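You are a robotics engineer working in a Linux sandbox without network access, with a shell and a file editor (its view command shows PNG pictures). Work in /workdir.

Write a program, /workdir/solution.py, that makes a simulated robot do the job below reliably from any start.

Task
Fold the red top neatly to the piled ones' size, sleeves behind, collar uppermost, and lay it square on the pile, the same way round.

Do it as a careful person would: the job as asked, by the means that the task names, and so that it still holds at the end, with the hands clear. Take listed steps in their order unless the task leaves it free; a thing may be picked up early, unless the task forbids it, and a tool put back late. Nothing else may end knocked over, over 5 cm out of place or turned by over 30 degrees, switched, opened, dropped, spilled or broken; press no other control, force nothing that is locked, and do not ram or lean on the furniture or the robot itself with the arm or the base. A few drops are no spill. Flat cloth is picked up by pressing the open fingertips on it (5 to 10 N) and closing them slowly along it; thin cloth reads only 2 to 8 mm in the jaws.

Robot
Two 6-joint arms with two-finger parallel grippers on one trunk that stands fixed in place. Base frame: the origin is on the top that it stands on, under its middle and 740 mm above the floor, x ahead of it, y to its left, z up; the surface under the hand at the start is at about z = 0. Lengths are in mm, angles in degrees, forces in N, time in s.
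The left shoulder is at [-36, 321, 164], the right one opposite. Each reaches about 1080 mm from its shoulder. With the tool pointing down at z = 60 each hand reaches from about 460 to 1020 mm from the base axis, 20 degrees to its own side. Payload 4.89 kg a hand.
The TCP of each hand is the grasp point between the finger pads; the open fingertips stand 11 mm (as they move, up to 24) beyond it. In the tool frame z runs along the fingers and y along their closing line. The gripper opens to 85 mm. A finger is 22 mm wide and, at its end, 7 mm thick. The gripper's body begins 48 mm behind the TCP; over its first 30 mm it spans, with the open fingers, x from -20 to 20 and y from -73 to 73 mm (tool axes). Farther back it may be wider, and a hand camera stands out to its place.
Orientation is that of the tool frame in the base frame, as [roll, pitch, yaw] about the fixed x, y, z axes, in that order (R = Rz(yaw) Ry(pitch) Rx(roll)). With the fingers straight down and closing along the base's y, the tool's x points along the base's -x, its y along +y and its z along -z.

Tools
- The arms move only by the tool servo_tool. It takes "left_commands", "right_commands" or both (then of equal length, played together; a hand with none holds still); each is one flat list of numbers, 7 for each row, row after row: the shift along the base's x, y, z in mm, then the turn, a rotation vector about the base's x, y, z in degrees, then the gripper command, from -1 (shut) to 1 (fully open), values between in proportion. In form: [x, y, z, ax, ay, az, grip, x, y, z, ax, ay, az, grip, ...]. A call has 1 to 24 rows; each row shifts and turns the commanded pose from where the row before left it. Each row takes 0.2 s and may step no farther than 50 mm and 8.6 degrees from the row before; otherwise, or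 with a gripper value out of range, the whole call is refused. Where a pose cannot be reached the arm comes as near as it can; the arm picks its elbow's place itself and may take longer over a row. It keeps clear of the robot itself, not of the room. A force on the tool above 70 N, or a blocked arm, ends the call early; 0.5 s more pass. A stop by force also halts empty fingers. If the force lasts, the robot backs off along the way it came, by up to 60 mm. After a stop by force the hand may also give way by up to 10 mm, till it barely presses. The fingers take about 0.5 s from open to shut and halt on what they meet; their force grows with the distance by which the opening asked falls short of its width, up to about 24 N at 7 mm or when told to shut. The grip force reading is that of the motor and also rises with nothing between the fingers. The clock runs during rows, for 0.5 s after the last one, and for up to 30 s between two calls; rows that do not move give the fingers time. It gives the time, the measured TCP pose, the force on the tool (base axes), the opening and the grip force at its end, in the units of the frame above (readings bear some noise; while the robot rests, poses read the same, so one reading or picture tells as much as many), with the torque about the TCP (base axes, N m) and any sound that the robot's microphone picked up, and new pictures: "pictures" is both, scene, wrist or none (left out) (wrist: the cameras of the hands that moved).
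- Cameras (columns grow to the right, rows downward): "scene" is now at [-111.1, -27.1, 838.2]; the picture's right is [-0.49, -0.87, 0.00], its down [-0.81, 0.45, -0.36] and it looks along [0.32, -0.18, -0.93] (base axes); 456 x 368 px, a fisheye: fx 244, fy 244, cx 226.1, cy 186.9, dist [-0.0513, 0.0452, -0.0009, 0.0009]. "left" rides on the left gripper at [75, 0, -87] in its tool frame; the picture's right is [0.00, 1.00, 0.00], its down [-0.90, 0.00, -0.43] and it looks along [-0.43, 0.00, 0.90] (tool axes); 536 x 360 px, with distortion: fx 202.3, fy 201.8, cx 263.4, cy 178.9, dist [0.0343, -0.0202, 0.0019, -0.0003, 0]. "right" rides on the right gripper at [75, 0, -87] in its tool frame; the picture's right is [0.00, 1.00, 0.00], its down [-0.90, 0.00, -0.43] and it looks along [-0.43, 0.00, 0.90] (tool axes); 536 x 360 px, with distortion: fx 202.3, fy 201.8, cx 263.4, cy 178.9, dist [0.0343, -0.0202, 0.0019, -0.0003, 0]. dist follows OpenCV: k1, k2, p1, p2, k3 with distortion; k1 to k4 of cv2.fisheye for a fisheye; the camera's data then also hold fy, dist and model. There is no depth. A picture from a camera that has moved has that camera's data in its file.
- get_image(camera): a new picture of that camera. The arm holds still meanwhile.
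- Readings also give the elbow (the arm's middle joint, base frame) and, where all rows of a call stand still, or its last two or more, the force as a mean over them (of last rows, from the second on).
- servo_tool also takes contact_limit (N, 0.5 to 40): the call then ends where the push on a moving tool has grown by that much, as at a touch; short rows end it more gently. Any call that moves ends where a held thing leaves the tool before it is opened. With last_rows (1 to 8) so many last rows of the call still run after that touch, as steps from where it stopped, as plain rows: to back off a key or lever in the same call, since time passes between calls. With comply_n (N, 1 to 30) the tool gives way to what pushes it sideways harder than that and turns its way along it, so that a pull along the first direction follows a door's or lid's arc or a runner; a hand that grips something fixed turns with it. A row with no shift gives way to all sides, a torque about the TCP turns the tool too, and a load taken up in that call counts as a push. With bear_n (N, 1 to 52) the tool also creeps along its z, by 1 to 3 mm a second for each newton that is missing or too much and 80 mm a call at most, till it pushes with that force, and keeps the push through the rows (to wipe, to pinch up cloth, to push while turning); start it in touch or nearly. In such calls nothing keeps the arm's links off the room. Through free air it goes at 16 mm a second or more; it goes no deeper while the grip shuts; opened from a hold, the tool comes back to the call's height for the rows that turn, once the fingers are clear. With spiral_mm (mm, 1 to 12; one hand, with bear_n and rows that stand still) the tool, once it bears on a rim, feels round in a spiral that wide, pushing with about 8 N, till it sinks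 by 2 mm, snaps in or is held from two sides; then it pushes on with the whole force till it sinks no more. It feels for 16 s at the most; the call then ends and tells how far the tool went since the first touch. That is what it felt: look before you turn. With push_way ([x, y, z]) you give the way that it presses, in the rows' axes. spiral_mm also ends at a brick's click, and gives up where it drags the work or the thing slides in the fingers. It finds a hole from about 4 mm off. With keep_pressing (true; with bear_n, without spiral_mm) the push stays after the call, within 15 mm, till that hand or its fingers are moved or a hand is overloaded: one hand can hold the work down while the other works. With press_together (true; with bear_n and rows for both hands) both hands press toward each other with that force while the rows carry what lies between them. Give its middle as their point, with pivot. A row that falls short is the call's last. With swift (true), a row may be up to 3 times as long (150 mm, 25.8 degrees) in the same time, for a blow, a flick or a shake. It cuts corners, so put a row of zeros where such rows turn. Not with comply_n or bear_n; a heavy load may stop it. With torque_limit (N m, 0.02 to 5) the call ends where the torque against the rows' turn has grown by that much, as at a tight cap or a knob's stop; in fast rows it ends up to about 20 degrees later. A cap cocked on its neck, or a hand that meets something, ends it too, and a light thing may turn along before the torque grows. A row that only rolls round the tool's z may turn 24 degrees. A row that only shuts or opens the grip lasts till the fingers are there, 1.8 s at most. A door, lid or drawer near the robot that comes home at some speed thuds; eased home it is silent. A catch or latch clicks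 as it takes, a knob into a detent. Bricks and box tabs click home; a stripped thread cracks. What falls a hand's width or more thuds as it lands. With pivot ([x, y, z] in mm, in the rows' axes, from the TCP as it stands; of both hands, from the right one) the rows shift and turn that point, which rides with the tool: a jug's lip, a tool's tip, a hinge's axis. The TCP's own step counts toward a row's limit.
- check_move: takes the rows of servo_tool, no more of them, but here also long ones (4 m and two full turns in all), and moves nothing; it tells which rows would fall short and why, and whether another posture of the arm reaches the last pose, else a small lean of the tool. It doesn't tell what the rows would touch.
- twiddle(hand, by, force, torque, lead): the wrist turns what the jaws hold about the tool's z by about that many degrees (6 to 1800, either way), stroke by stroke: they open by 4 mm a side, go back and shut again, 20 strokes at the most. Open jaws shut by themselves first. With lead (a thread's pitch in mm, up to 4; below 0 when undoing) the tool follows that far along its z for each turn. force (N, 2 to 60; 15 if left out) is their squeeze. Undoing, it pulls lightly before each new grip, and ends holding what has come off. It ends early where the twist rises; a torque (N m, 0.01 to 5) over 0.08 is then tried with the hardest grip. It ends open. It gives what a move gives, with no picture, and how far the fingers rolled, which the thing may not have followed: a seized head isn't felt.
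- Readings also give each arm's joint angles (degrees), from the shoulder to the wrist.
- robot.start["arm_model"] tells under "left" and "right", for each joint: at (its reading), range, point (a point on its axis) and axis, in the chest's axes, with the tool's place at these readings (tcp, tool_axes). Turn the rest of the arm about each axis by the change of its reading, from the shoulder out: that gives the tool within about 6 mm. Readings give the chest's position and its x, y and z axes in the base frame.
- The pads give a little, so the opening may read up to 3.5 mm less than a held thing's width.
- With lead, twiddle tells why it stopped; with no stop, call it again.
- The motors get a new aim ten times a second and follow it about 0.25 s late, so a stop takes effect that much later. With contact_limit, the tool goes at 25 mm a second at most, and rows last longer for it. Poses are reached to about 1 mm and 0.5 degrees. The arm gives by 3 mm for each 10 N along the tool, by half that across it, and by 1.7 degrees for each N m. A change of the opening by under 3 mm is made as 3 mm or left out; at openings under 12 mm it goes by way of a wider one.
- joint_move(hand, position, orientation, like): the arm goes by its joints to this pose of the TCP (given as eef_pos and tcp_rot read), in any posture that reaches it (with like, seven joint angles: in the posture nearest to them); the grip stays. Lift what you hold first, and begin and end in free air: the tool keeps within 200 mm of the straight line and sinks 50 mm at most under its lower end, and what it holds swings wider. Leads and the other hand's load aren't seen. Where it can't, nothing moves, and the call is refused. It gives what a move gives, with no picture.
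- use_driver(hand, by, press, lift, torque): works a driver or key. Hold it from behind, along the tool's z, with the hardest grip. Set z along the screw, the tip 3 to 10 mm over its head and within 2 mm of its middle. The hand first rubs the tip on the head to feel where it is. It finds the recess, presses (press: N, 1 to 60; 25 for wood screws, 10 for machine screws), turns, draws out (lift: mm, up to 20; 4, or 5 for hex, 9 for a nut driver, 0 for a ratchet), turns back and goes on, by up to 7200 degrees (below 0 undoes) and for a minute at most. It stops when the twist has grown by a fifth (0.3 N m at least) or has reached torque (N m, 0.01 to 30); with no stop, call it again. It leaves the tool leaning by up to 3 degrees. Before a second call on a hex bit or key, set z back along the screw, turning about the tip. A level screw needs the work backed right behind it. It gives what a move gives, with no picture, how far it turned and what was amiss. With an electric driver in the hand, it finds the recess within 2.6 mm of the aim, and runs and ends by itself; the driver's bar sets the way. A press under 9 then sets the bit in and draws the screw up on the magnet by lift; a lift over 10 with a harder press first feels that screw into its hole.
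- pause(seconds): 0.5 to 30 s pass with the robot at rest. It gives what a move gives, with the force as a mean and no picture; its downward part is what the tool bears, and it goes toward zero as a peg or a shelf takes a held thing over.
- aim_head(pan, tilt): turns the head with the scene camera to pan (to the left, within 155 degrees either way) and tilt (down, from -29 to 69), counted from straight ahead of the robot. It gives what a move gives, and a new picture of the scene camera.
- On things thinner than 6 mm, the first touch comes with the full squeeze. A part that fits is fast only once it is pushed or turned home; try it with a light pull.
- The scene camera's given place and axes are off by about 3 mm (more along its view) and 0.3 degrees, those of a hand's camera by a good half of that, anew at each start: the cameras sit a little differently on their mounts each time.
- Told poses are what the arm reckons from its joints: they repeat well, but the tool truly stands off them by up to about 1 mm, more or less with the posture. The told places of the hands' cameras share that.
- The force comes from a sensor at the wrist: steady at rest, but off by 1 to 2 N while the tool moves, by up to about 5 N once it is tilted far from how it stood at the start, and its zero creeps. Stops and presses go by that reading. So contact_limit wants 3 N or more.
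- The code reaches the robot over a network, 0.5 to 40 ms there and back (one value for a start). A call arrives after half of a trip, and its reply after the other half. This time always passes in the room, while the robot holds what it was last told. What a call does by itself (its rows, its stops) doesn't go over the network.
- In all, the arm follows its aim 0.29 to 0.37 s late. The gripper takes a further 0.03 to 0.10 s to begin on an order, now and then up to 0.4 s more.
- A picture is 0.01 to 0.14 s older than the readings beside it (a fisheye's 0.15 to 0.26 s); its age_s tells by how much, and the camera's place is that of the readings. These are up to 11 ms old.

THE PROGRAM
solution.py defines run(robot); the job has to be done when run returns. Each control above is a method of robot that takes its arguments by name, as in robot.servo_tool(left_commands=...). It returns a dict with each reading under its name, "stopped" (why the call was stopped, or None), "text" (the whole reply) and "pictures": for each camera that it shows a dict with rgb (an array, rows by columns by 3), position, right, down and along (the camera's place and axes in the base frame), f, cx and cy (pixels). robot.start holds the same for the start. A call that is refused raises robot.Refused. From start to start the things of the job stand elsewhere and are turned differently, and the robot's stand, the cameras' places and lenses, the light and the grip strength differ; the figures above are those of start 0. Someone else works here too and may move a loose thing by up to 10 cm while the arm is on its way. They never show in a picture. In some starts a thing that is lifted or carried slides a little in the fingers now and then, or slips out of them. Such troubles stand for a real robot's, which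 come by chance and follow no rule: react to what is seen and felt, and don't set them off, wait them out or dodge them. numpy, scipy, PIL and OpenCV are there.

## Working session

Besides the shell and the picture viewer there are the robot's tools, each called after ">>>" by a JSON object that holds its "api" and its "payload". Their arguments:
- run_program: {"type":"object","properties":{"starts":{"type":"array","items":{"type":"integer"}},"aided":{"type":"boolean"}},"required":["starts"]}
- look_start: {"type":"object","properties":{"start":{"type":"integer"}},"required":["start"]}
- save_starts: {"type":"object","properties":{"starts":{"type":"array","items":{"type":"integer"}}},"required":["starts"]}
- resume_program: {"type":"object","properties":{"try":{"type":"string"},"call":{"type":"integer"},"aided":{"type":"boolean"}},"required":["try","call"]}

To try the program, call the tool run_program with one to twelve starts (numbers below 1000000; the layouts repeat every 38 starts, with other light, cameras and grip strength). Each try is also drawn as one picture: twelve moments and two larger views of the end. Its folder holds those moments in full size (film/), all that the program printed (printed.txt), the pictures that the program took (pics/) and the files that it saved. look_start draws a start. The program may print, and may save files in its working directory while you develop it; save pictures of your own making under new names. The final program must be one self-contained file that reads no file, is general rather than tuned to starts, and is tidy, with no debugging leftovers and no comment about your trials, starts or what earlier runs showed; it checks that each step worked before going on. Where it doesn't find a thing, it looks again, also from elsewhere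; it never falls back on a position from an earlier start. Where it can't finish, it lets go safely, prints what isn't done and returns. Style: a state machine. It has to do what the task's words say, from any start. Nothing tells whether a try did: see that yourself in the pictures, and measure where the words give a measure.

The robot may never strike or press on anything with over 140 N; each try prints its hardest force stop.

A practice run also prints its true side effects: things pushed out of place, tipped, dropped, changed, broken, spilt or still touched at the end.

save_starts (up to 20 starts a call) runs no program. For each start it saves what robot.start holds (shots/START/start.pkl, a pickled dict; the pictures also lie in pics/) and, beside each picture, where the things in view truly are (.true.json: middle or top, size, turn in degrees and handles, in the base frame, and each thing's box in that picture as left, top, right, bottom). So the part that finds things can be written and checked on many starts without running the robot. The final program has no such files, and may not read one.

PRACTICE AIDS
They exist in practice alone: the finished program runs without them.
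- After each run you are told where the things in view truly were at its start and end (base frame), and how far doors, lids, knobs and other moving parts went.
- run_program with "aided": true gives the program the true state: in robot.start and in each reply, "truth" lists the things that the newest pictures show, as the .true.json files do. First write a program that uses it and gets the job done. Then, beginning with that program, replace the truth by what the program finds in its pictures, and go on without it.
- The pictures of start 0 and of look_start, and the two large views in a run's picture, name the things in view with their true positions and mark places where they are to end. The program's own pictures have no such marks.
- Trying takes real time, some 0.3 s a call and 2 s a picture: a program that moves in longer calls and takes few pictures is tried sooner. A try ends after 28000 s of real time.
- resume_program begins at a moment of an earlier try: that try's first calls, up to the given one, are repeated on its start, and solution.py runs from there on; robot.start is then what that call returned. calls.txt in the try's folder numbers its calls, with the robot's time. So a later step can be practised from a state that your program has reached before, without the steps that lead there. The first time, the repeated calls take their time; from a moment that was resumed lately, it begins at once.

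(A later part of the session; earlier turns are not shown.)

```bash
cd /workdir; cat src/d_job.py | head -420
```

```text
# ---------------------------------------------------------------- the job

HEM_GRIP = 21.0       # from a hem corner to the middle of the pinch
FOLDED_WIDTH = 196.0
SLEEVE_REACH = np.array([163.0, 370.0])  # where a spread sleeve is pinched, from the middle of the hem
TRIES = 7


def natural_side(frame):
    """+1 if the left hand works best on the frame's left, else -1."""
    return 1 if toward(frame.heading + 90) @ toward(80) > 0 else -1


def patch(along, across, room, weight=1.0):
    """Needs of free space for a rectangle."""
    return [(a, c, room, weight) for a in np.linspace(*along, 6) for c in np.linspace(*across, 4)]


def abreast(frame, along, half, height=0.0, **details):
    """Both hands side by side, closing along the frame; the left one at `half` across it."""
    return {hand: Way(at(frame.place(along, SIDE[hand] * half), height), frame.heading + 90, **details)
            for hand in HANDS}


def paired(start, moves):
    """Tracks that carry cloth between both hands, which turn with the line that joins them.

    `moves` are poses of both hands; the line never turns through the way in which the arms would cross."""
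    def line(pose):
        span = pose[LEFT].point - pose[RIGHT].point
        return np.r_[(pose[LEFT].point + pose[RIGHT].point) / 2, length(span) / 2, wrap(heading(span), 80)]

    tracks = {hand: [] for hand in HANDS}
    for before, after in zip([start, *moves], moves):
        parts = 1 + int(abs(line(after)[4] - line(before)[4]) / 25)
        for part in range(1, parts + 1):
            *middle, half, angle = line(before) + (line(after) - line(before)) * part / parts
            for hand in HANDS:
                way = after[hand] if part == parts else Way(None, 0, speed=after[hand].speed, rows=0)
                tracks[hand].append(replace(way, point=middle + at(SIDE[hand] * half * toward(angle), 0),
                                            yaw=start[hand].yaw + angle - line(start)[4]))
    return tracks


def sweep(frame, half, steps, floor=0.0):
    """Poses of both hands, passed without a stop, from (along, height, speed)."""
    return [abreast(frame, along, half, floor + height, speed=speed, rows=0) for along, height, speed in steps]


class Job:
    """The state machine: each state does one step, checks it and names the next."""

    def __init__(self, robot):
        self.room = Room()
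        self.arms = Arms(robot, self.room)
        self.places, self.chosen = None, {}
        self.spindle = None
        self.side = 1           # of the lane, for the left hand
        self.holder = RIGHT     # the hand that took hold last
        self.hang = 0.0         # the length of cloth between the hands
        self.passes = 0
        self.laid = self.body = self.view = None

    # ---- where the steps are done

    def place(self, name, *arguments, **options):
        if name not in self.chosen:
            self.chosen[name], cost = self.places.choose(*arguments, **options)
            note('place', name, self.chosen[name].origin, self.chosen[name].heading, round(cost))  #D
        return self.chosen[name]

    def trail_place(self):
        """Where the holding hand trails the cloth's free end onto the table, in sight and in reach of the other."""
        holder = self.holder
        return self.place(
            'trail ' + holder, patch((-50, 140), (-50, 50), 45) + patch((140, 300), (-50, 50), 20, 0.2),
            90 * SIDE[holder] + np.arange(-37.5, 31, 7.5),
            lambda frame: [{OTHER[holder]: Way(at(frame.place(along), height), frame.heading, LEVEL, 60)}
                           for along, height in ((0, 0), (0, 60), (150, 0))]
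            + [{holder: Way(at(frame.place(along), height), frame.heading, ANY)}
               for along, height in ((-100, 800), (420, 350), (560, 390))],
            lambda xy, angle: (length(xy - [180, -110 * SIDE[holder]]) / 70) ** 2, tries=4)

    def hem_place(self):
        """Where the hem is set down from the cuffs; the frame heads toward the hands."""
        return self.place(
            'hem', patch((-15, 130), (-145, 145), 55, 0.5) + patch((130, 240), (-240, 240), 10, 0.15),
            np.r_[150:211:10.0, -30:31:10.0],
            lambda frame: [abreast(frame, 10, 120 * natural_side(frame), lean=LEVEL, width=45),
                           abreast(frame, -60, 445 * natural_side(frame), 400),
                           abreast(frame, 120, 445 * natural_side(frame), 170),
                           abreast(frame, 210, 175 * natural_side(frame), 65)],
            lambda xy, angle: 6.0 * (toward(angle)[0] > 0))

    def lane(self):
        """Where the top is laid flat; the frame runs from the hem to the collar."""
        side = self.side
        return self.place(
            'lane', patch((0, 120), (-142, 142), 22) + patch((120, BODY_LENGTH), (-165, 165), 12, 0.7)
            + patch((BODY_LENGTH, 490), (-165, 165), 22, 0.5),
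            [angle for angle in np.arange(-180, 180, 7.5) if natural_side(Frame(np.zeros(2), angle)) == side],
            lambda frame: [abreast(frame, 20, 120 * side, 22), abreast(frame, 40, 120 * side, 100),
                           abreast(frame, 500, 120 * side, 490),
                           abreast(frame, BODY_LENGTH - 35, 74 * side, lean=LEVEL, width=56)], tries=6)

    # ---- looking

    def close_view(self, frame, along, across, distance, step=2.0, height=3.0):
        """A sheet of a part of the table from the right hand's camera, filled in from the head's."""
        arms = self.arms
        wide = across[1] - across[0] > along[1] - along[0]
        goal = arms.view(RIGHT, at(frame.place(np.mean(along), np.mean(across)), height), distance,
                         frame.heading + (0 if wide else 90))
        arms.travel({RIGHT: goal, LEFT: arms.rest(LEFT)}, 'both')
        along, across = (np.add(span, [-70 * step, 70 * step]) for span in (along, across))
        return Sheet(arms, RIGHT, frame, along, across, step, height).filled_from(
            Sheet(arms, 'scene', frame, along, across, step, height))

    def look_at_pile(self):
        """Find the pile anew, and which way its collar points."""
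        arms, room = self.arms, self.room
        sheet = overview(arms, 42)
        if sheet.area(sheet.blue()) < 9000:
            raise Setback('the pile is not to be seen')
        frame = fit_rectangle(sheet, sheet.blue(), 0)[0]
        for distance, turn in ((270, 0), (220, 90)):
            sheet = self.close_view(frame.moved(turn=turn), (-100, 100), (-101, 101), distance, 1.0, 42)
            pile, clearness = find_pile(sheet, frame.heading)
            note('pile', pile, 1000 * clearness)  #D
            snap('pile', sheet)  #D
            if clearness > 0.012:
                room.pile = pile
                return
        raise Setback('the collar of the pile is not to be seen')

    def watch_pile(self):
        """If the head sees that the pile has been moved, choose the places of work anew."""
        pile, sheet = self.room.pile, overview(self.arms, 42)
        mask = sheet.blue()
        if sheet.area(mask) > 0.85 * pile.length * pile.width and np.mean(pile.distance(sheet.xy[mask]) > 20) > 0.05:
            pile.frame = fit_rectangle(sheet, mask, pile.frame.heading)[0]
            note('PILE MOVED', pile)  #D
            self.places, self.chosen = Places(self.room), {}

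    def find_hem(self, sheet):
        found = find_hem(sheet, sheet.red())
        note('hem', found and (found[0].origin, round(found[0].heading), round(found[1]), round(found[2], 1)))  #D
        snap('hem', sheet, found and [found[0].place(0, c * found[1] / 2) for c in (-1, 1)])  #D
        if found is None or found[2] > 14:
            raise Setback('the hem does not lie open')
        return found[:2]

    # ---- states: getting ready

    def survey(self):
        """Find the table's edges and what stands in the way of the shoulders."""
        arms, room = self.arms, self.room
        arms.park()
        for pan in (-12, 15, -40):
            arms.aim_head(pan, 69)
            room.edges = find_edges(overview(arms))
            if len(room.edges) >= 2:
                break
        else:
            raise Setback('the edges of the table are not to be seen')
        self.look_for_spindle()
        return self.clear_shoulder if room.pan_limit[LEFT] < 70 else self.choose_places

    def look_for_spindle(self):
        self.spindle = find_spindle(overview(self.arms, 15))
        self.room.pan_limit = {hand: pan_limit(hand, self.spindle) for hand in HANDS}
        note('spindle', self.spindle, self.room.pan_limit)  #D

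    def clear_shoulder(self):
        """The left shoulder would knock the brush stand: slide that a little farther off, by its spindle."""
        arms = self.arms
        away = self.spindle - ARM_BASE[:2]
        shift = at(away * ((SHOULDER_SWEEP + 21) / length(away) - 1), 0)
        grip = Way(at(self.spindle - 10 * toward(-10), 30), 170.0, 40 * toward(-10), 46.0)
        moved = replace(grip, point=grip.point + shift, width=0, speed=12)
        arms.travel({LEFT: Way(at(ARM_BASE[:2] + 450 * toward(50), 330), 0.0, (0.0, 0.0), OPEN),
                     RIGHT: grip.raised(125)})
        grip, moved = (replace(way, yaw=arms.here[RIGHT].yaw) for way in (grip, moved))
        arms.run({RIGHT: [grip, replace(grip, width=0)]}, 'both')
        if 4 < arms.opening(RIGHT) < 20:
            arms.run({RIGHT: [moved]})
        opened = replace(arms.here[RIGHT], width=34, speed=48)
        arms.run({RIGHT: [opened, opened.raised(125)]})
        arms.park(pictures='scene')
        self.look_for_spindle()
        return self.choose_places

    def choose_places(self):
        """Read the pile, and see which hand will have to hold which side of the top there."""
        self.look_at_pile()
        self.places, self.chosen = Places(self.room), {}
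        pile = self.room.pile
        self.side = min((1, -1), key=lambda side: sum(
            plan_tracks(self.room, {hand: [way] for hand, way in pose.items()}, flips=(0, 180)).cost
            for pose in sweep(pile.frame, -74 * side, ((-170, 125, 48), (40, 20, 48)), pile.height)))
        note('side', self.side)  #D
        return self.take_heap

    # ---- states: shaking out

    def take_heap(self):
        """Pinch an outlying end of the heap."""
        arms, pile = self.arms, self.room.pile
        arms.park(pictures='scene')
        self.watch_pile()
        sheet = overview(arms, 12)
        mask = sheet.red()
        if sheet.area(mask) < 6000:
            raise Setback('the red top is not to be seen')
        border, peaks, _ = find_corners(sheet, mask)
        points = sheet.xy[mask]
        middle = points.mean(0)
        ends = sorted(border[peaks], key=lambda end: -length(end - middle))[:4] + [points[length(points - middle).argmin()]]
        options = []
        for end in ends:
            near = points[length(points - end) < 45].mean(0)
            grip = Way(at(near, 2 if pile.distance(near) > 0 else pile.height + 3), heading(near - end), LEVEL, 60)
            options += [(hand, grip, 4 * (hand == LEFT) - length(end - middle) / 4) for hand in HANDS]
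        self.holder, self.passes = arms.pinch_any(options, (0, 180, 60, -60)), 0
        return self.hand_over

    def hand_over(self):
        """Let the cloth hang, trail its lowest end onto the table and pinch that with the other hand."""
        arms, holder, taker = self.arms, self.holder, OTHER[self.holder]
        place = self.trail_place()
        if taker in arms.holding:
            start = arms.here[holder]
            arms.carry({holder: [start.raised(max(220 - start.point[2], 1), lean=FREE, speed=80)]})
            self.bring_over_table(place.place(150), 0.5)
            arms.holding.discard(taker)
            arms.run({taker: [replace(arms.here[taker], width=60)]})
        arms.park([taker])
        start = arms.here[holder]
        along, height = (560, 390) if self.passes else (420, 350)
        arms.follow(min((arms.plan_on({holder: [
            start.raised(max(110 - start.point[2], 1), lean=ANY, speed=80, rows=0),
            Way(at((start.point[:2] + 2 * place.place(120)) / 3, max(450, start.point[2])), start.yaw + turn / 2, ANY,
                speed=90, rows=0),
            Way(at(place.place(-100), 800), start.yaw + turn, ANY, speed=90),
            Way(at(place.place(-100), 799), start.yaw + turn, ANY, rows=2),
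            Way(at(place.place(along), height), start.yaw + turn, ANY, speed=60)]}) for turn in (0, -80, 80)),
            key=lambda plan: plan.cost), 'scene')
        for look in range(3):
            sheet = Sheet(arms, 'scene', place, (-200, 480), (-190, 190), 3, 3)
            mask = sheet.red()
            grip, way, end = find_tip(sheet, mask, place.place(900)) if mask.any() else (None, None, None)
            snap('tip', sheet, end is not None and [grip, end] or None)  #D
            if end is not None and (place.local(end)[0] > -20 or look == 2):
                break
            if end is None:
                height -= 100
            else:
                along, height = np.add((along, height), 0.55 * (40 - place.local(end)[0]))
            arms.carry({holder: [replace(arms.here[holder], point=at(place.place(along), height), lean=ANY)]}, 'scene')
        else:
            raise Setback('the end of the cloth is not to be seen')
        self.hang = length(end - arms.here[holder].point[:2]) + height - 60
        note('tip', place.local(end), way - place.heading, 'hang', self.hang)  #D
        self.holder = arms.pinch_any([(taker, Way(at(grip, 1), way, LEVEL, 64), 0)])
        self.passes += 1
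        if self.passes > 6:
            raise Setback('the cuffs were not found')
        return self.stretch if self.passes > 1 and self.hang > 660 else self.hand_over

    def bring_over_table(self, middle, share):
        """Draw the hands that hold cloth toward a place, so that nothing falls beside the table."""
        arms = self.arms
        tracks = {}
        for hand in arms.holding:
            way = arms.here[hand]
            offset = way.point[:2] - middle
            if length(offset) > 200:
                tracks[hand] = [replace(way, point=at(middle + offset * max(share, 180 / length(offset)), way.point[2]),
                                        lean=ANY, speed=90)]
        if tracks:
            arms.carry(tracks)

    def stretch(self):
        """Pull the cuffs apart so that the body hangs out, and set its hem down flat."""
        arms = self.arms
        self.laid = place = self.hem_place()
        side = natural_side(place)
        yaw = {hand: wrap(place.heading + 90, arms.here[hand].yaw, 180) for hand in HANDS}
        sideways = at(place.axes[1], 0)

        def tracks(frame, moves):
            return {hand: [replace(abreast(frame, along, side * wide, height, speed=speed, rows=0)[hand], yaw=yaw[hand])
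                           for along, wide, height, speed in moves] for hand in HANDS}

        def tension():
            return side * (arms.force(RIGHT) - arms.force(LEFT)) @ sideways / 2

        half = np.clip(self.hang / 2 - 60, 290, 345)
        arms.carry({hand: [arms.here[hand].raised(max(200 - arms.here[hand].point[2], 1), lean=ANY, speed=70, rows=0), *ways]
                    for hand, ways in tracks(place, [(-40, half, 470, 80)]).items()})
        slack = tension()
        while half < 450 and tension() - slack < 2.2:
            half += 26 if tension() - slack < 0.9 else 13
            arms.carry(tracks(place, [(-40, half, 470, 30)]))
            note('   pull', 2 * half, tension() - slack)  #D
        offset, width, depth = find_hanging_body(arms.look('scene'), at(place.place(-40), 470), sideways)
        note('taut', 2 * half, 'slack', slack, 'body', offset, width, depth)  #D
        if half < 375 or not 225 < width < 350 or not 190 < depth < 350:
            return self.hand_over
        plans = []
        for short, centring in ((0, 1), (30, 1), (55, 0.6)):
            down = tracks(place.moved(across=-centring * offset), [
                (-50, half, depth + 85, 60), (-30, half, depth + 25, 40), (60 - short / 3, half - 3, depth - 30, 35),
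                (130 - short, half - 8, depth / 2 + 45, 35)])
            inward = tracks(place, [(180 - short / 2, 270, 130, 48), (210 - short / 2, 175, 65, 48)])
            plan = arms.plan_on({hand: down[hand] + inward[hand] for hand in HANDS})
            plans.append((plan.cost + short, plan))
            if plan.gap > 4:
                break
        arms.follow(min(plans, key=lambda option: option[0])[1])
        arms.release(HANDS, 55, 70)
        return self.take_hem

    def take_hem(self):
        """Pinch the hem's corners, let the top hang from them, and lay it flat in the lane."""
        arms, place = self.arms, self.laid
        hem, width = self.find_hem(self.close_view(place, (-90, 150), (-200, 200), 400))
        self.watch_pile()
        lane = self.lane()
        if abs(wrap(hem.heading - place.heading)) > 45:
            raise Setback('the hem does not lie as it was put down')
        half = width / 2 - HEM_GRIP
        grips = abreast(hem, 10, natural_side(place) * half, 0.5, lean=LEVEL, width=42)
        across = self.side * (half + 1)
        moves = (sweep(hem, natural_side(place) * half, ((40, 200, 60), (150, 560, 80)))
                 + [abreast(lane, 500, across, 560, speed=70), abreast(lane, 500, across, 500, rows=3)]
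                 + sweep(lane, across, ((470, 440, 40), (415, 378, 35), (310, 325, 35), (20, 22, 40))))
        arms.follow(arms.pinch_for(grips, paired(grips, moves)))
        arms.release(HANDS, drift=35 * lane.axes[0])
        return self.read_face

    def read_face(self):
        """See that the top lies flat, and whether its back is up."""
        lane = self.lane()
        self.view = sheet = self.close_view(lane, (0, 500), (-170, 170), 420)
        hem = self.find_hem(sheet)[0]
        neck, misfit = find_neck(sheet, sheet.red(), hem.moved(300))
        reach = length(neck.origin - hem.origin)
        note('neck', neck.origin, neck.heading, 'misfit', misfit, 'reach', reach)  #D
        if misfit > 6 or not BODY_LENGTH - 45 < reach < BODY_LENGTH + 25:
            raise Setback('the top does not lie flat')
        self.body = Frame(neck.origin, heading(neck.origin - hem.origin)).moved(-BODY_LENGTH)
        sheet = self.close_view(neck, (-70, 10), (-80, 80), 190, 1.0)
        neck, misfit = find_neck(sheet, sheet.red(), neck.moved(-90))
        front = front_shows(sheet, sheet.red(), neck)
        note('front', 1000 * front, 'misfit', misfit, 'TRUE', true_front(self.body))  #D
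        snap('neck', sheet)  #D
        front = -1  #D
        return self.fold_sleeves if front < 0 else self.turn_over

    def cuff_grip(self, side):
        """Where to pinch a cuff of the flat top; the sleeves trail beyond the shoulders."""
        body, sheet = self.body, self.view
        local = body.local(sheet.xy)
        sleeve = (sheet.red() & (side * local[..., 1] > 60)
                  & (local[..., 0] > 390 - 0.3 * np.maximum(abs(local[..., 1]) - 150, 0)))
        if sheet.area(sleeve) < 1200:
            raise Setback('a cuff is not to be seen')
        grip, way, end = find_tip(sheet, sleeve, body.place(250, side * 150))
        note('cuff', side, body.local(grip), body.local(end), wrap(way - body.heading))  #D
        return Way(at(grip, 1), way, LEVEL, 64)

    def turn_over(self):
        """The front is up: begin again with each cuff in the other hand."""
        self.holder = self.arms.pinch_any([(hand, self.cuff_grip(-self.side * SIDE[hand]), 0) for hand in HANDS])
        self.passes = 1
        return self.hand_over

    # ---- states: folding

    def fold_sleeves(self):
        """Draw each sleeve across the back, which folds that side in, and lay it down along the body."""
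        arms, body = self.arms, self.body
        for side in (-1, 1):
            start = self.cuff_grip(side)
            options = []
            for hand, high in itertools.product(HANDS, (90, 190)):
                across = np.sqrt((SLEEVE_REACH[1] - FOLDED_WIDTH / 2) ** 2 - high ** 2) - FOLDED_WIDTH / 2
                steps = ((body.local(start.point)[0] - 50, 125, 130, 15, 60), (320, 30, 215, 70, 60),
                         (205, 74 - across, high / 2 + 130, 115, 50), (SLEEVE_REACH[0] - 5, -across, high, 125, 35),
                         (105, -across / 2, high / 2 + 35, 150, 48), (95, -10, 22, 165, 48))
                ways = [Way(at(body.place(along, side * off), height), start.yaw - side * turn, speed=speed, rows=0)
                        for along, off, height, turn, speed in steps]
                ways[3].rows = 1
                plan = plan_tracks(self.room, refine({hand: [start, *ways]}), arms.resting_links(OTHER[hand]), (0, 180))
                options.append((plan.cost + high / 3, hand, plan))
            _, hand, plan = min(options, key=lambda option: option[0])
            arms.pinch({hand: plan.ways[hand][0]})
            k = next(i for i, w in enumerate(plan.ways[hand]) if i and w.rows)  #D
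            arms.follow(replace(plan, ways={hand: plan.ways[hand][:k + 1]}), 'scene')  #D
            snap('pull', Sheet(arms, 'scene', body, (-60, 560), (-260, 260), 2, 3))  #D
            plan = replace(plan, ways={hand: plan.ways[hand][k:]})  #D
            arms.follow(plan)
            arms.release([hand], 50)
        return self.lay_on_pile

    def lay_on_pile(self):
        """Hang the top from its folded shoulders, lay its lower half on the pile and fold the upper half over it."""
        arms, body = self.arms, self.body
        arms.park(pictures='scene')
        self.look_at_pile()
        sheet = self.close_view(body, (60, 440), (-130, 130), 330, 1.5)
        mask = sheet.red()
        snap('folded', sheet)  #D
        sides = np.array([border_run(sheet, mask, body.moved(turn=90 * side), -side * np.arange(290, 361, 10.0), 200)
                          for side in (1, -1)])
        left, right = np.median(sides, 1)
        note('sides', sides)  #D
```

```bash
cd /workdir; sed -n 420,520p src/d_job.py; cat src/z_dev.py; sed -n 345,397p src/a_base.py
```

```text
        note('sides', sides)  #D
        if abs(left + right - FOLDED_WIDTH) > 45:
            raise Setback('the sides are not folded in as they should be')
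        body = body.moved(across=(left - right) / 2)
        half = (left + right) / 2 - 24
        tops = 300 + border_run(sheet, mask, body.moved(300), np.array([half, -half]), 160)
        note('tops', tops, 'half', half)  #D
        along = np.clip(tops.mean() - 21, 360, 395)
        grips = abreast(body, along, self.side * half, 0.5, lean=LEVEL, width=56)
        hang = along - 25
        pile, across = self.room.pile, -self.side * (half + 1)
        hem, collar = 104, 100 - (BODY_LENGTH - hang)
        moves = (sweep(body, self.side * half, ((along - 50, 110, 45), (200, hang + 90, 60)))
                 + [abreast(pile.frame, hem + 8, across, pile.height + hang + 40, speed=50),
                    abreast(pile.frame, hem + 8, across, pile.height + hang + 20, rows=5)]
                 + sweep(pile.frame, across, ((hem - 5, hang - 5, 25), (hem - 55, hang - 28, 25), (hem - 120, hang - 62, 30),
                                              (hem - 215, hang - 152, 30), (hem - 280, 125, 30)), pile.height))
        moves[-1] = {hand: replace(way, rows=1) for hand, way in moves[-1].items()}
        moves += sweep(pile.frame, across, ((-115, 148, 30), (-35, 120, 30)), pile.height)
        moves += [abreast(pile.frame, collar - back, across, pile.height + height, speed=25, rows=0,
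                          liked=35 * pile.frame.axes[0]) for back, height in ((18, 62), (0, 20))]
        plan = arms.pinch_for(grips, paired(grips, moves))
        plan = staged(arms, plan)  #D
        arms.follow(plan, 'scene')
        arms.holding.clear()
        outward = at(pile.frame.axes[0], 0)
        arms.run({hand: [replace(arms.here[hand], point=arms.here[hand].point + out * outward + [0, 0, up], width=20, speed=20)
                         for out, up in ((1, 0), (2, 0), (35, 12))] for hand in HANDS})
        arms.carry({hand: [arms.here[hand].raised(70, lean=ANY, speed=60)] for hand in HANDS})
        return self.verify

    def verify(self):
        pile = self.room.pile
        sheet = self.close_view(pile.frame, (-110, 110), (-111, 111), 300, 1.0, pile.height + 8)
        snap('final', sheet)  #D
        frame, long, wide = fit_rectangle(sheet, sheet.red(), pile.frame.heading)
        note('FINAL', pile.frame.local(frame.origin), frame.heading - pile.frame.heading, long, wide)  #D
        self.arms.park()
        return None

    def let_go(self):
        """Put down whatever the hands hold."""
        arms = self.arms
        try:
            if arms.holding and max(arms.here[hand].point[2] for hand in arms.holding) > 100:
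                self.bring_over_table(self.trail_place().place(120), 0.3)
                arms.carry({hand: [arms.here[hand].raised(min(160 - arms.here[hand].point[2], -1), lean=ANY, speed=90)]
                            for hand in arms.holding})
        except Setback as trouble:
            print(f'let_go: {trouble}')
        arms.holding.clear()
        arms.play({hand: [replace(arms.here[hand], width=max(arms.here[hand].width, 50))] for hand in HANDS})

    def hang_again(self):
        """One hand has lost the cloth: go on from the one that still holds it."""
        self.holder, = self.arms.holding
        self.passes = 0 if self.passes < 2 else 1
        return self.hand_over

    def recover(self):
        self.let_go()
        return self.take_heap if self.places else self.survey

    def run(self):
        state, setbacks = self.survey, 0
        while state is not None:
            note('STATE', state.__name__)  #D
            try:
                state = state()
            except Setback as trouble:
                setbacks += 1
                print(f'{state.__name__}: {trouble}')
                if setbacks >= TRIES:
                    self.let_go()
                    print('Not done: the top is not folded on the pile.')
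                    return
                state = self.hang_again if isinstance(trouble, Slip) and self.arms.holding else self.recover


def run(robot):
    Job(robot).run()


# ================= dev only
import os, re, time, builtins, traceback, json
np.set_printoptions(precision=0, suppress=True, linewidth=250)
_log = open('log.txt', 'a')
_T = dict(t=0.0, real=time.time(), n=0, truth=None, snap=0)
def note(*a):
    builtins.print(*[re.sub(r'np\.float\d+|array', '', ('%.1f' % x if isinstance(x, (float, np.floating)) else str(x))) for x in a], file=_log, flush=True)
def print(*a): note('PRINT', *a); builtins.print(*a)
def _variant():
    m = re.search(r'(\d+)_start(\d+)', os.getcwd())
    if not m: return 0
    os.makedirs('/workdir/dev/var', exist_ok=True)
    return VARIANTS.get(int(m.group(2)), int(m.group(2)))
VARIANTS = {}
def snap(name, sheet, points=None):
    im = np.clip(sheet.rgb, 0, 255).astype(np.uint8)[:, :, ::-1].copy(); im[~sheet.seen] //= 2
    for p in (points if points is not None else []):
        a, c = sheet.frame.local(np.asarray(p)); cv2.circle(im, (int((c - sheet.across[0]) / sheet.step), int((a - sheet.along[0]) / sheet.step)), 3, (0, 255, 255), -1)
    _T['snap'] += 1
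    base = 's%02d_%s' % (_T['snap'], name)
    cv2.imwrite(base + '.png', im[::-1, ::-1])
    np.savez_compressed(base + '.npz', tint=sheet.tint.astype(np.float16), rgb=sheet.rgb.astype(np.float16), seen=sheet.seen, on_table=sheet.on_table, along=sheet.along, across=sheet.across, frame=np.r_[sheet.frame.origin, sheet.frame.heading], truth=json.dumps(_T['truth']))
def explain(arms, plan):
    if plan.gap > 5: return
    worst = (99,)
    L = {}
    for h in HANDS:
        ways = plan.ways.get(h, [arms.here[h]]); P = [w.pose() for w in ways]
        L[h] = posture(h, np.array([p[0] for p in P]), np.array([p[1] for p in P]))
    for h, ways in plan.ways.items():
        j, slack, links = L[h]; trunk = {n: np.float32(e)[:, :, None] for n, e in TRUNK.items()}
        G = {'joint': slack, 'room': arms.room.gap(h, j, links)}
        G.update({a + '-' + b: clearance(links, {**links, **trunk}, [(a, b)]) for a, b in SELF_PAIRS})
        G.update({a + '/' + b: clearance(links, L[OTHER[h]][2], [(a, b)]) for a, b in ARM_PAIRS})
        for k, g in G.items():
            i = g.argmin()
            if g[i] < worst[0]: worst = (float(g[i]), k, h, int(i), len(g), ways[i].point, ways[i].lean, j[:, i])
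    note('  plan', round(plan.cost), round(plan.gap), *worst)
def true_front(body):
    t = _T['truth']
    if not t: return 0
    c = np.array(t['own_corners']); d = body.axes[0]; e = (c[3] - c[2])[:2]
    return float(np.sign(d[0] * e[1] - d[1] * e[0]))
def staged(arms, plan):
    """play a two-hand plan stop by stop, with pictures"""
    while True:
        ks = [i for i, w in enumerate(plan.ways[LEFT][:-1]) if i and w.rows and not (plan.ways[LEFT][i + 1].rows > 1)]
        if not ks: return plan
        k = ks[0]
        arms.follow(replace(plan, ways={h: w[:k + 1] for h, w in plan.ways.items()}), 'both')
        plan = replace(plan, ways={h: w[k:] for h, w in plan.ways.items()}, gap=9)
class TimeUp(Exception): pass
LIMIT = 200
class _Proxy:
    def __init__(s, r): s.r = r; s.start = r.start; s.Refused = getattr(r, 'Refused', Exception)
    def __getattr__(s, name):
        def call(**k):
            if _T['t'] > LIMIT: raise TimeUp()
            r = getattr(s.r, name)(**k); _T['n'] += 1; _T['t'] = r.get('time_s', _T['t'])
            if 'left_eef_pos' in r:
                ex = [l for l in r['text'].split('\n') if l and not re.match(r'(time_s|left_|right_|chest|head|(left|right) joints)', l)]
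                ex = [l for l in ex if l != _T.get('ex')]
                for l in ex:
                    if 'hardest' in l: _T['ex'] = l
                rows = len(k.get('left_commands') or k.get('right_commands') or []) // 7
                note('#%d %s%d t=%.1f r=%d' % (_T['n'], name[:5], rows, r['time_s'], time.time() - _T['real']), *['%s w%.1f f%s' % (np.array(r[h + '_eef_pos']), r[h + '_width'], np.array(r[h + '_wrist_force'])) for h in HANDS], *ex)
            for t in r.get('truth') or []:
                if 'own_corners' in t:
                    _T['truth'] = t; note('      T', *[np.array(c) for c in t['own_corners']], 'neck', np.array(t['neck']), t['lies_open'])
            return r
        return call
def run(robot):
    global VARIANT
    VARIANT = _variant()
    try: Job(_Proxy(robot)).run()
    except TimeUp: note('TIME UP')
    except Exception: note(traceback.format_exc()); builtins.print('EXC')
        for pointers in reversed(back):
            choice.append(pointers[choice[-1]])
        picks = np.array([group[i] for group, i in zip(self.groups, reversed(choice))])
        wraps = len(picks) > 1 and abs(np.diff(self.joints[picks], axis=0)).max() > 120
        ahead = picks if isinstance(self.ways[0].lean, str) or len(picks) == 1 else picks[1:]
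        return Plan({self.hand: [replace(way, lean=self.leans[i]) for way, i in zip(self.ways, picks)]},
                    total.min(), -99.0 if wraps else gap[ahead].min(),
                    {name: ends[..., picks] for name, ends in self.links.items()})


@dataclass
class Plan:
    ways: dict
    cost: float
    gap: float
    links: dict = None

    @property
    def sound(self):
        return self.gap > -4


def plan_together(left, right):
    """Let two tracks give way to each other in turn."""
    best = None
    for first, second in ((left, right), (right, left)):
        two = second.solve(first.solve().links)
        one = first.solve(two.links)
        two = second.solve(one.links)
        plan = Plan({**one.ways, **two.ways}, one.cost + two.cost, min(one.gap, two.gap))
        if best is None or plan.cost < best.cost:
            best = plan
        if best.gap > 10:
            break
    return best


def flipped(ways, turn):
    return [replace(way, yaw=way.yaw + turn) for way in ways]


def plan_tracks(room, tracks, rival=None, flips=(0,)):
    """Plan the tracks of one or both hands; `flips` are the turns of the grip to try."""
    options = {hand: [Track(room, hand, flipped(ways, turn)) for turn in flips] for hand, ways in tracks.items()}
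    if len(options) == 1:
        return min((track.solve(rival) for track in next(iter(options.values()))), key=lambda plan: plan.cost)
    alone = {track: track.solve().cost for hand in HANDS for track in options[hand]}
    best = None
    for pair in sorted(itertools.product(options[LEFT], options[RIGHT]), key=lambda p: alone[p[0]] + alone[p[1]]):
        if best is None or alone[pair[0]] + alone[pair[1]] < 0.8 * best.cost:
            plan = plan_together(*pair)
            best = plan if best is None or plan.cost < best.cost else best
    return best
```

```bash
cd /workdir; cat src/c_see.py; ls runs | tail -15; ls runs/015_start2
```

```text
# ---------------------------------------------------------------- seeing

PILE_HEIGHT = 50.0
FINGER_ROW = 0.56  # below this share of a hand camera's picture the fingers are in the way


def project(camera, points):
    """Pixel columns and rows of points; far off the picture for those out of view."""
    ray = np.asarray(points, float) - camera['position']
    x, y, z = (ray @ np.asarray(camera[axis]) for axis in ('right', 'down', 'along'))
    k = camera['dist']
    if camera['model'] == 'fisheye':
        radius = np.hypot(x, y) + 1e-9
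        angle = np.arctan2(radius, z)
        scale = angle * np.polyval([*k[3::-1], 1], angle ** 2) / radius
        u, v, visible = x * scale, y * scale, angle < 1.3
    else:
        x, y = x / np.maximum(z, 1), y / np.maximum(z, 1)
        r2 = np.minimum(x * x + y * y, 9)
        scale = np.polyval([k[4], k[1], k[0], 1], r2)
        u = x * scale + 2 * k[2] * x * y + k[3] * (r2 + 2 * x * x)
        v = y * scale + k[2] * (r2 + 2 * y * y) + 2 * k[3] * x * y
        visible = (z > 1) & (r2 < 3.3)
    return (np.where(visible, camera['cx'] + camera['f'] * u, -1e3).astype(np.float32),
            np.where(visible, camera['cy'] + camera['fy'] * v, -1e3).astype(np.float32))


def open_view(arms, name):
    """The pixels of a camera that the robot does not hide."""
    camera = arms.look(name)
    clear = np.ones(camera['rgb'].shape[:2], np.uint8)
    if name != 'scene':
        clear[int(FINGER_ROW * len(clear)):] = 0
    links = [(part, ends[..., 0]) for hand in HANDS if hand != name for part, ends in arms.links(hand).items()]
    for part, ends in links + [(part, np.array(ends)) for part, ends in TRUNK.items()]:
        points = np.linspace(*ends, 14)
        for u, v, distance in zip(*project(camera, points), length(points - camera['position'])):
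            if u > -900 and distance > 200:
                cv2.circle(clear, (int(u), int(v)), int(0.9 * RADIUS[part] * camera['f'] / distance), 0, -1)
    return clear


def tints(rgb):
    """Redness and blueness as log ratios to green, and the log of green."""
    red, green, blue = np.log(np.moveaxis(np.maximum(rgb, 0).astype(np.float32), -1, 0) + 4)
    return np.stack([red - green, blue - green, green], -1)


def table_tint(arms, name, clear):
    """The tints of the bare table in a camera's newest picture."""
    camera = arms.look(name)
    xy = np.mgrid[-100:900:12, -500:500:12].reshape(2, -1).T
    xy = xy[arms.room.on_table(xy) > 20] if arms.room.edges else xy[length(xy - [150, 0]) < 260]
    u, v = (np.round(c).astype(int) for c in project(camera, np.c_[xy, np.zeros(len(xy))]))
    inside = (u >= 0) & (v >= 0) & (u < clear.shape[1]) & (v < clear.shape[0])
    u, v = u[inside], v[inside]
    samples = tints(camera['rgb'][v, u][clear[v, u] > 0])
    grey = samples[(abs(samples[:, 0] + 0.06) < 0.2) & (abs(samples[:, 1]) < 0.17)]
    return np.median(grey, 0) if len(grey) > 10 else np.array([-0.06, 0.0, 4.6])


class Sheet:
    """A camera's newest picture as seen from straight above, on a grid in a frame.

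    Rows run along the frame and columns across it; tints are relative to the table."""

    def __init__(self, arms, name, frame, along, across, step, height=0.0):
        self.frame, self.step = frame, step
        self.along, self.across = np.arange(*along, step), np.arange(*across, step)
        self.xy = frame.place(self.along[:, None], self.across)
        camera, clear = arms.look(name), open_view(arms, name)
        pixels = project(camera, np.dstack([self.xy, np.full(self.xy.shape[:2], height)]))
        self.seen = cv2.remap(clear, *pixels, cv2.INTER_NEAREST) > 0
        self.rgb = cv2.remap(camera['rgb'].astype(np.float32), *pixels, cv2.INTER_CUBIC)
        self.tint = tints(self.rgb) - table_tint(arms, name, clear)
        self.on_table = arms.room.on_table(self.xy) > 0 if arms.room.edges else self.seen
        self.in_front = (self.xy[..., 0] > -60) & (abs(self.xy[..., 1]) < 520)

    def filled_from(self, other):
        """Take what this view does not show from another view on the same grid."""
        self.tint = np.where(self.seen[..., None], self.tint, other.tint)
        self.rgb = np.where(self.seen[..., None], self.rgb, other.rgb)
        self.seen = self.seen | other.seen
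        return self

    def smooth(self, sigma):
        return np.moveaxis(cv2.GaussianBlur(self.tint, (0, 0), max(sigma / self.step, 0.5)), -1, 0)

    def red(self):
        redness, blueness, _ = self.smooth(1.2)
        return self.largest((redness > 0.42) & (blueness > -0.22) & self.seen & self.on_table & self.in_front, 5)

    def blue(self):
        redness, blueness, _ = self.smooth(1.5)
        return self.largest((blueness > 0.16) & (redness < -0.05) & (redness > -0.6) & self.seen & self.on_table, 9)

    def disc(self, diameter):
        size = 2 * int(diameter / self.step / 2) + 1
        return cv2.getStructuringElement(cv2.MORPH_ELLIPSE, (size, size))

    def largest(self, mask, speck):
        mask = cv2.morphologyEx(mask.astype(np.uint8), cv2.MORPH_CLOSE, self.disc(speck))
        labels, count = ndimage.label(cv2.morphologyEx(mask, cv2.MORPH_OPEN, self.disc(speck)))
        if not count:
            return labels > 0
        return ndimage.binary_fill_holes(labels == np.bincount(labels.flat)[1:].argmax() + 1)

    def read(self, image, xy):
        """The values of an image on this grid at places on the table."""
        cells = (self.frame.local(xy) - [self.along[0], self.across[0]]) / self.step
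        return ndimage.map_coordinates(image.astype(np.float32), np.moveaxis(cells, -1, 0), order=1)

    def area(self, mask):
        return mask.sum() * self.step ** 2

    def outline(self, mask):
        """The border of a region as points one step apart, anticlockwise seen from above."""
        contour = max(cv2.findContours(mask.astype(np.uint8), cv2.RETR_EXTERNAL, cv2.CHAIN_APPROX_NONE)[0], key=len)
        points = ndimage.gaussian_filter1d(self.xy[contour[:, 0, 1], contour[:, 0, 0]], 1.0, axis=0, mode='wrap')
        points = np.r_[points, points[:1]]
        run = np.r_[0, np.cumsum(length(np.diff(points, axis=0)))]
        return np.column_stack([np.interp(np.arange(0, run[-1], self.step), run, c) for c in points.T])


BASE = Frame(np.zeros(2), 0.0)


def overview(arms, height=0.0):
    return Sheet(arms, 'scene', BASE, (-400, 1000), (-900, 700), 4, height)


def find_edges(sheet):
    """The table's edges, from its wooden rim; the window stands behind the brightest one."""
    redness, blueness, brightness = sheet.smooth(2)
    wood = (redness > 0.14) & (redness < 0.7) & (blueness < -0.13) & sheet.seen
    bare = (abs(redness) < 0.13) & (abs(blueness) < 0.11) & sheet.seen
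    rows, columns = np.nonzero(wood & ~cv2.morphologyEx(wood.astype(np.uint8), cv2.MORPH_OPEN, sheet.disc(38)).astype(bool))

    def shifted(image, shift):
        i, j = np.round(shift / sheet.step).astype(int)
        return image[np.clip(rows + i, 0, image.shape[0] - 1), np.clip(columns + j, 0, image.shape[1] - 1)]

    def rim(angle):
        normal = toward(angle)
        offsets = sheet.xy[rows, columns] @ normal
        votes = shifted(bare, -24 * normal) & shifted(bare, -60 * normal) & (offsets > 10)
        counts = ndimage.uniform_filter1d(np.bincount((offsets[votes] / 4).astype(int), minlength=4) * 3.0, 3)
        return counts.max(), 4 * counts.argmax() + 2, votes & (abs(offsets - 4 * counts.argmax()) < 14)

    first = max(np.arange(0, 360, 0.5), key=lambda angle: rim(angle)[0])
    edges, light = [], []
    for angle in first + np.arange(0, 360, 90):
        count, offset, votes = rim(angle)
        if count > 110:
            edges.append(Edge(toward(angle), offset - 4.0))
            light.append(np.median(shifted(brightness, 90 * toward(angle))[votes]))
    if edges and max(light) > 0.15:
        edges[int(np.argmax(light))].walled = True
    return edges


def find_spindle(sheet):
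    """Where the spindle of the brush stand rises from its teal plate; None without a stand."""
    redness, blueness, _ = sheet.smooth(3)
    plate = sheet.largest((redness < -0.45) & (abs(blueness) < 0.2) & sheet.seen & sheet.on_table, 12)
    if sheet.area(plate) > 3000:
        return np.array(cv2.minAreaRect(sheet.xy[plate].astype(np.float32))[0])
    return None


def pan_limit(hand, spindle):
    """How far a shoulder may swing inward before it meets the spindle."""
    if spindle is not None:
        away = spindle * [1, SIDE[hand]] - ARM_BASE[:2]
        if length(away) < SHOULDER_SWEEP and away[0] < 0:
            return heading(-away[::-1]) - 17.5
    return FREE_PAN


def fit_rectangle(sheet, mask, near):
    """Frame, length and width of the rectangle that fits a region, headed within 45 degrees of `near`."""
    border = sheet.outline(mask)
    rough = cv2.minAreaRect(border.astype(np.float32))
    frame = Frame(np.array(rough[0]), wrap(rough[2], near, 90))
    for _ in range(2):
        local = frame.local(border)
        half, sides, slopes = abs(local).max(0), [], []
        for axis, sign in itertools.product((0, 1), (-1, 1)):
            on = (sign * local[:, axis] > 0.4 * half[axis]) & (abs(local[:, 1 - axis]) < 0.7 * half[1 - axis])
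            if on.sum() < 5:
                return frame, 2 * half[0], 2 * half[1]
            sides.append(np.median(local[on, axis]))
            slopes.append(np.polyfit(local[on, 1 - axis], local[on, axis], 1)[0] * (2 * axis - 1))
        frame = frame.moved((sides[0] + sides[1]) / 2, (sides[2] + sides[3]) / 2, np.degrees(np.median(slopes)))
    return frame, sides[1] - sides[0] + sheet.step, sides[3] - sides[2] + sheet.step


def seam_darkness(sheet, frame, alongs, acrosses, radii, half=36.0):
    """How dark the clearest thin arc is that has its lowest point at one of the given places."""
    light = cv2.GaussianBlur(np.log(np.maximum(sheet.rgb, 0).sum(-1) + 10), (0, 0), 1.3 / sheet.step)
    along, across, radius = (grid.reshape(-1, 1) for grid in np.meshgrid(alongs, acrosses, radii))
    angle = np.linspace(-half, half, 25) / radius
    on, inside, outside = (sheet.read(light, frame.place(along + radius - (radius + off) * np.cos(angle),
                                                         across + (radius + off) * np.sin(angle)))
                           for off in (0, -5, 5))
    darkness = np.clip(np.minimum(inside, outside) - on, -0.04, 0.04).mean(1)
    note('   seam', 1000 * darkness.max(), *[g[darkness.argmax(), 0] for g in (along, across, radius)])  #D
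    return darkness.max()


def find_pile(sheet, near):
    """The top of the pile, headed toward its collar, and how much clearer that is than any other side."""
    mask = sheet.blue()
    if not 24000 < sheet.area(mask) < 52000:
        return None, 0.0
    frame, *size = fit_rectangle(sheet, mask, near)
    seams = [seam_darkness(sheet, frame.moved(turn=90 * quarter), np.arange(18, 44, 1.5), np.arange(-12, 13, 3), (46, 52, 58))
             for quarter in range(4)]
    quarter = int(np.argmax(seams))
    pile = Pile(frame.moved(turn=90 * quarter), size[quarter % 2], size[1 - quarter % 2], PILE_HEIGHT)
    return pile, seams[quarter] - sorted(seams)[-2]


def find_tip(sheet, mask, away):
    """Where to pinch the end of the cloth that lies farthest from `away`, its heading, and the end."""
    points = sheet.xy[mask]
    end = points[length(points - away).argmax()]
    near, farther = (points[length(points - end) < reach].mean(0) for reach in (48, 110))
    return near, heading(farther - near), end


def find_hanging_body(camera, middle, sideways):
    """The body that hangs between the hands: its offset from their middle, its width and its depth."""
    across, drop = np.arange(-300, 301, 3.0), np.arange(75, 400, 3.0)
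    points = middle + across[:, None] * sideways - drop[:, None, None] * [0, 0, 1]
    tint = cv2.GaussianBlur(tints(cv2.remap(camera['rgb'], *project(camera, points), cv2.INTER_LINEAR)), (0, 0), 1)
    central = abs(across) < 40
    redness, _, brightness = np.moveaxis(tint - np.median(tint[:20, central], (0, 1)), -1, 0)
    cloth = (abs(redness) < 0.3) & (abs(brightness) < 0.42) & (tint[..., 0] > 0.3)
    cloth = cv2.morphologyEx(cloth.astype(np.uint8), cv2.MORPH_CLOSE, np.ones((7, 1), np.uint8))
    depths = drop[0] + 3 * np.cumprod(cloth, 0).sum(0)
    depth = np.median(depths[central])
    body = across[abs(depths - depth) < 35]
    return (np.median(body), 3.0 * len(body), depth) if len(body) else (0.0, 0.0, depth)


def find_corners(sheet, mask, leg=36.0):
    """The outward corners of a region's border, with its directions before and after each."""
    border = sheet.outline(mask)
    count = int(leg / sheet.step)
    before, after = border - np.roll(border, count, 0), np.roll(border, -count, 0) - border
    turn = wrap(np.degrees(np.arctan2(after[:, 1], after[:, 0]) - np.arctan2(before[:, 1], before[:, 0])))
    peaks = np.flatnonzero((turn == ndimage.maximum_filter1d(turn, count, mode='wrap')) & (turn > 32))
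    return border, peaks, turn


def find_hem(sheet, mask):
    """The hem as a frame in its middle that heads into the cloth, its width, and how ill it fits."""
    border, peaks, turn = find_corners(sheet, mask)
    best = None
    for i, j in itertools.permutations(peaks, 2):
        width = length(border[j] - border[i])
        run = (j - i) % len(border)
        if not 0.68 * HEM_WIDTH < width < 1.1 * HEM_WIDTH or run * sheet.step > 1.35 * width:
            continue
        frame = Frame((border[i] + border[j]) / 2, heading(border[j] - border[i]) + 90)
        edge = frame.local(np.roll(border, -i, 0)[:run])
        misfit = (((width - HEM_WIDTH) / 18) ** 2 + np.mean(edge[:, 0] ** 2) / 150
                  + ((turn[i] - 82) / 28) ** 2 + ((turn[j] - 82) / 28) ** 2)
        if best is None or misfit < best[2]:
            best = frame, width, misfit
    return best


def border_run(sheet, mask, frame, across, reach):
    """How far the region runs on along the frame from its origin, at places across it."""
    along = np.arange(0, reach, 1.0)
    inside = sheet.read(mask, frame.place(along[:, None], across)) > 0.5
    return np.cumprod(inside, 0).sum(0).astype(float)


def find_neck(sheet, mask, start):
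    """A frame between the collar's tips, which lie some way along `start`, and how ill the outline fits."""
    across = np.arange(-84, 85, 3.0)
    shape = np.where(abs(across) < 50, -16 * (1 - (across / 50) ** 2), -0.55 * np.maximum(abs(across) - 54, 0))
    best = None
    for shift in np.arange(-60, 61, 2.0):
        above = border_run(sheet, mask, start, across + shift, 200) - shape
        slope, top = np.polyfit(across, above, 1)
        slope = np.clip(slope, -0.2, 0.2)
        misfit = np.std(above - slope * across)
        if top > 25 and (best is None or misfit < best[1]):
            best = start.moved(top, shift, -np.degrees(np.arctan(slope))), misfit
    return best or (start, np.inf)


def front_shows(sheet, mask, neck):
    """Above 0 if the collar's seam runs deep as on the front, below 0 if shallow as on the back."""
    bottom = np.median(border_run(sheet, mask, neck.moved(-70), np.arange(-12, 13, 3.0), 100)) - 70
    across = np.arange(-9, 10, 3)
    front = seam_darkness(sheet, neck.moved(bottom), np.arange(-44, -28, 1.0), across, (52, 60, 70))
    back = seam_darkness(sheet, neck.moved(bottom), np.arange(-25, -14, 1.0), across, (80, 100, 130))
    return front - back
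014_start3
014_start36
014_start8
015_start1
015_start10
015_start13
015_start14
015_start16
015_start2
015_start21
015_start26
015_start29
015_start3
015_start36
015_start8
calls.txt
film
film.png
log.txt
pics
printed.txt
s01_pile.npz
s01_pile.png
s02_tip.npz
s02_tip.png
s03_tip.npz
s03_tip.png
s04_hem.npz
s04_hem.png
s05_hem.npz
s05_hem.png
s06_neck.npz
s06_neck.png
s07_pull.npz
s07_pull.png
s08_pull.npz
s08_pull.png
s09_pile.npz
s09_pile.png
s10_folded.npz
s10_folded.png
s11_final.npz
s11_final.png
solution.py
```

```bash
cd /workdir; python3 dev/mo.py 6 300 runs/015_start2/s0[5-8]*.png runs/015_start2/s1*.png runs/015_start3/s*{hem,neck,pull,folded,final}.png 2>&1 | tail -2; ls runs/015_start3 runs/015_start8 | grep png; cat dev/mo.py
```

```text
film.png
s01_pile.png
s02_tip.png
s03_tip.png
s04_tip.png
s05_hem.png
s06_hem.png
s07_neck.png
s08_pull.png
s09_pull.png
s10_pile.png
s11_folded.png
s12_final.png
film.png
s01_pile.png
s02_tip.png
s03_tip.png
s04_tip.png
s05_tip.png
s06_hem.png
s07_hem.png
s08_neck.png
s09_pull.png
s10_pull.png
s11_pile.png
s12_folded.png
s13_final.png
import sys,cv2,numpy as np,glob
def mont(files,cols,out='dev/v.png',w=620):
    ims=[]
    for f in files:
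        im=cv2.imread(f); 
        if im is None: continue
        h=int(w*0.75); s=min(w/im.shape[1],h/im.shape[0]); im=cv2.resize(im,None,fx=s,fy=s,interpolation=cv2.INTER_CUBIC if s>1 else cv2.INTER_AREA)
        c=np.zeros((h,w,3),np.uint8); c[:im.shape[0],:im.shape[1]]=im[:h,:w]
        p=f.split('/'); cv2.putText(c,(p[1] if len(p)>2 else '')+' '+p[-1][:-4],(4,16),0,0.5,(0,255,255),1,cv2.LINE_AA); ims.append(c)
    while len(ims)%cols: ims.append(np.zeros_like(ims[0]))
    cv2.imwrite(out,np.vstack([np.hstack(ims[i:i+cols]) for i in range(0,len(ims),cols)]))
if __name__=='__main__':
    mont([g for f in sys.argv[3:] for g in sorted(glob.glob(f))],int(sys.argv[1]),w=int(sys.argv[2]))
```

```bash
cd /workdir; python3 dev/mo.py 5 380 runs/015_start2/s0[578]*.png runs/015_start2/s1[01]*.png runs/015_start3/s0[689]*.png runs/015_start3/s1[12]*.png runs/015_start8/s0[79]*.png runs/015_start8/s1[023]*.png
```

```text
(no output)
```

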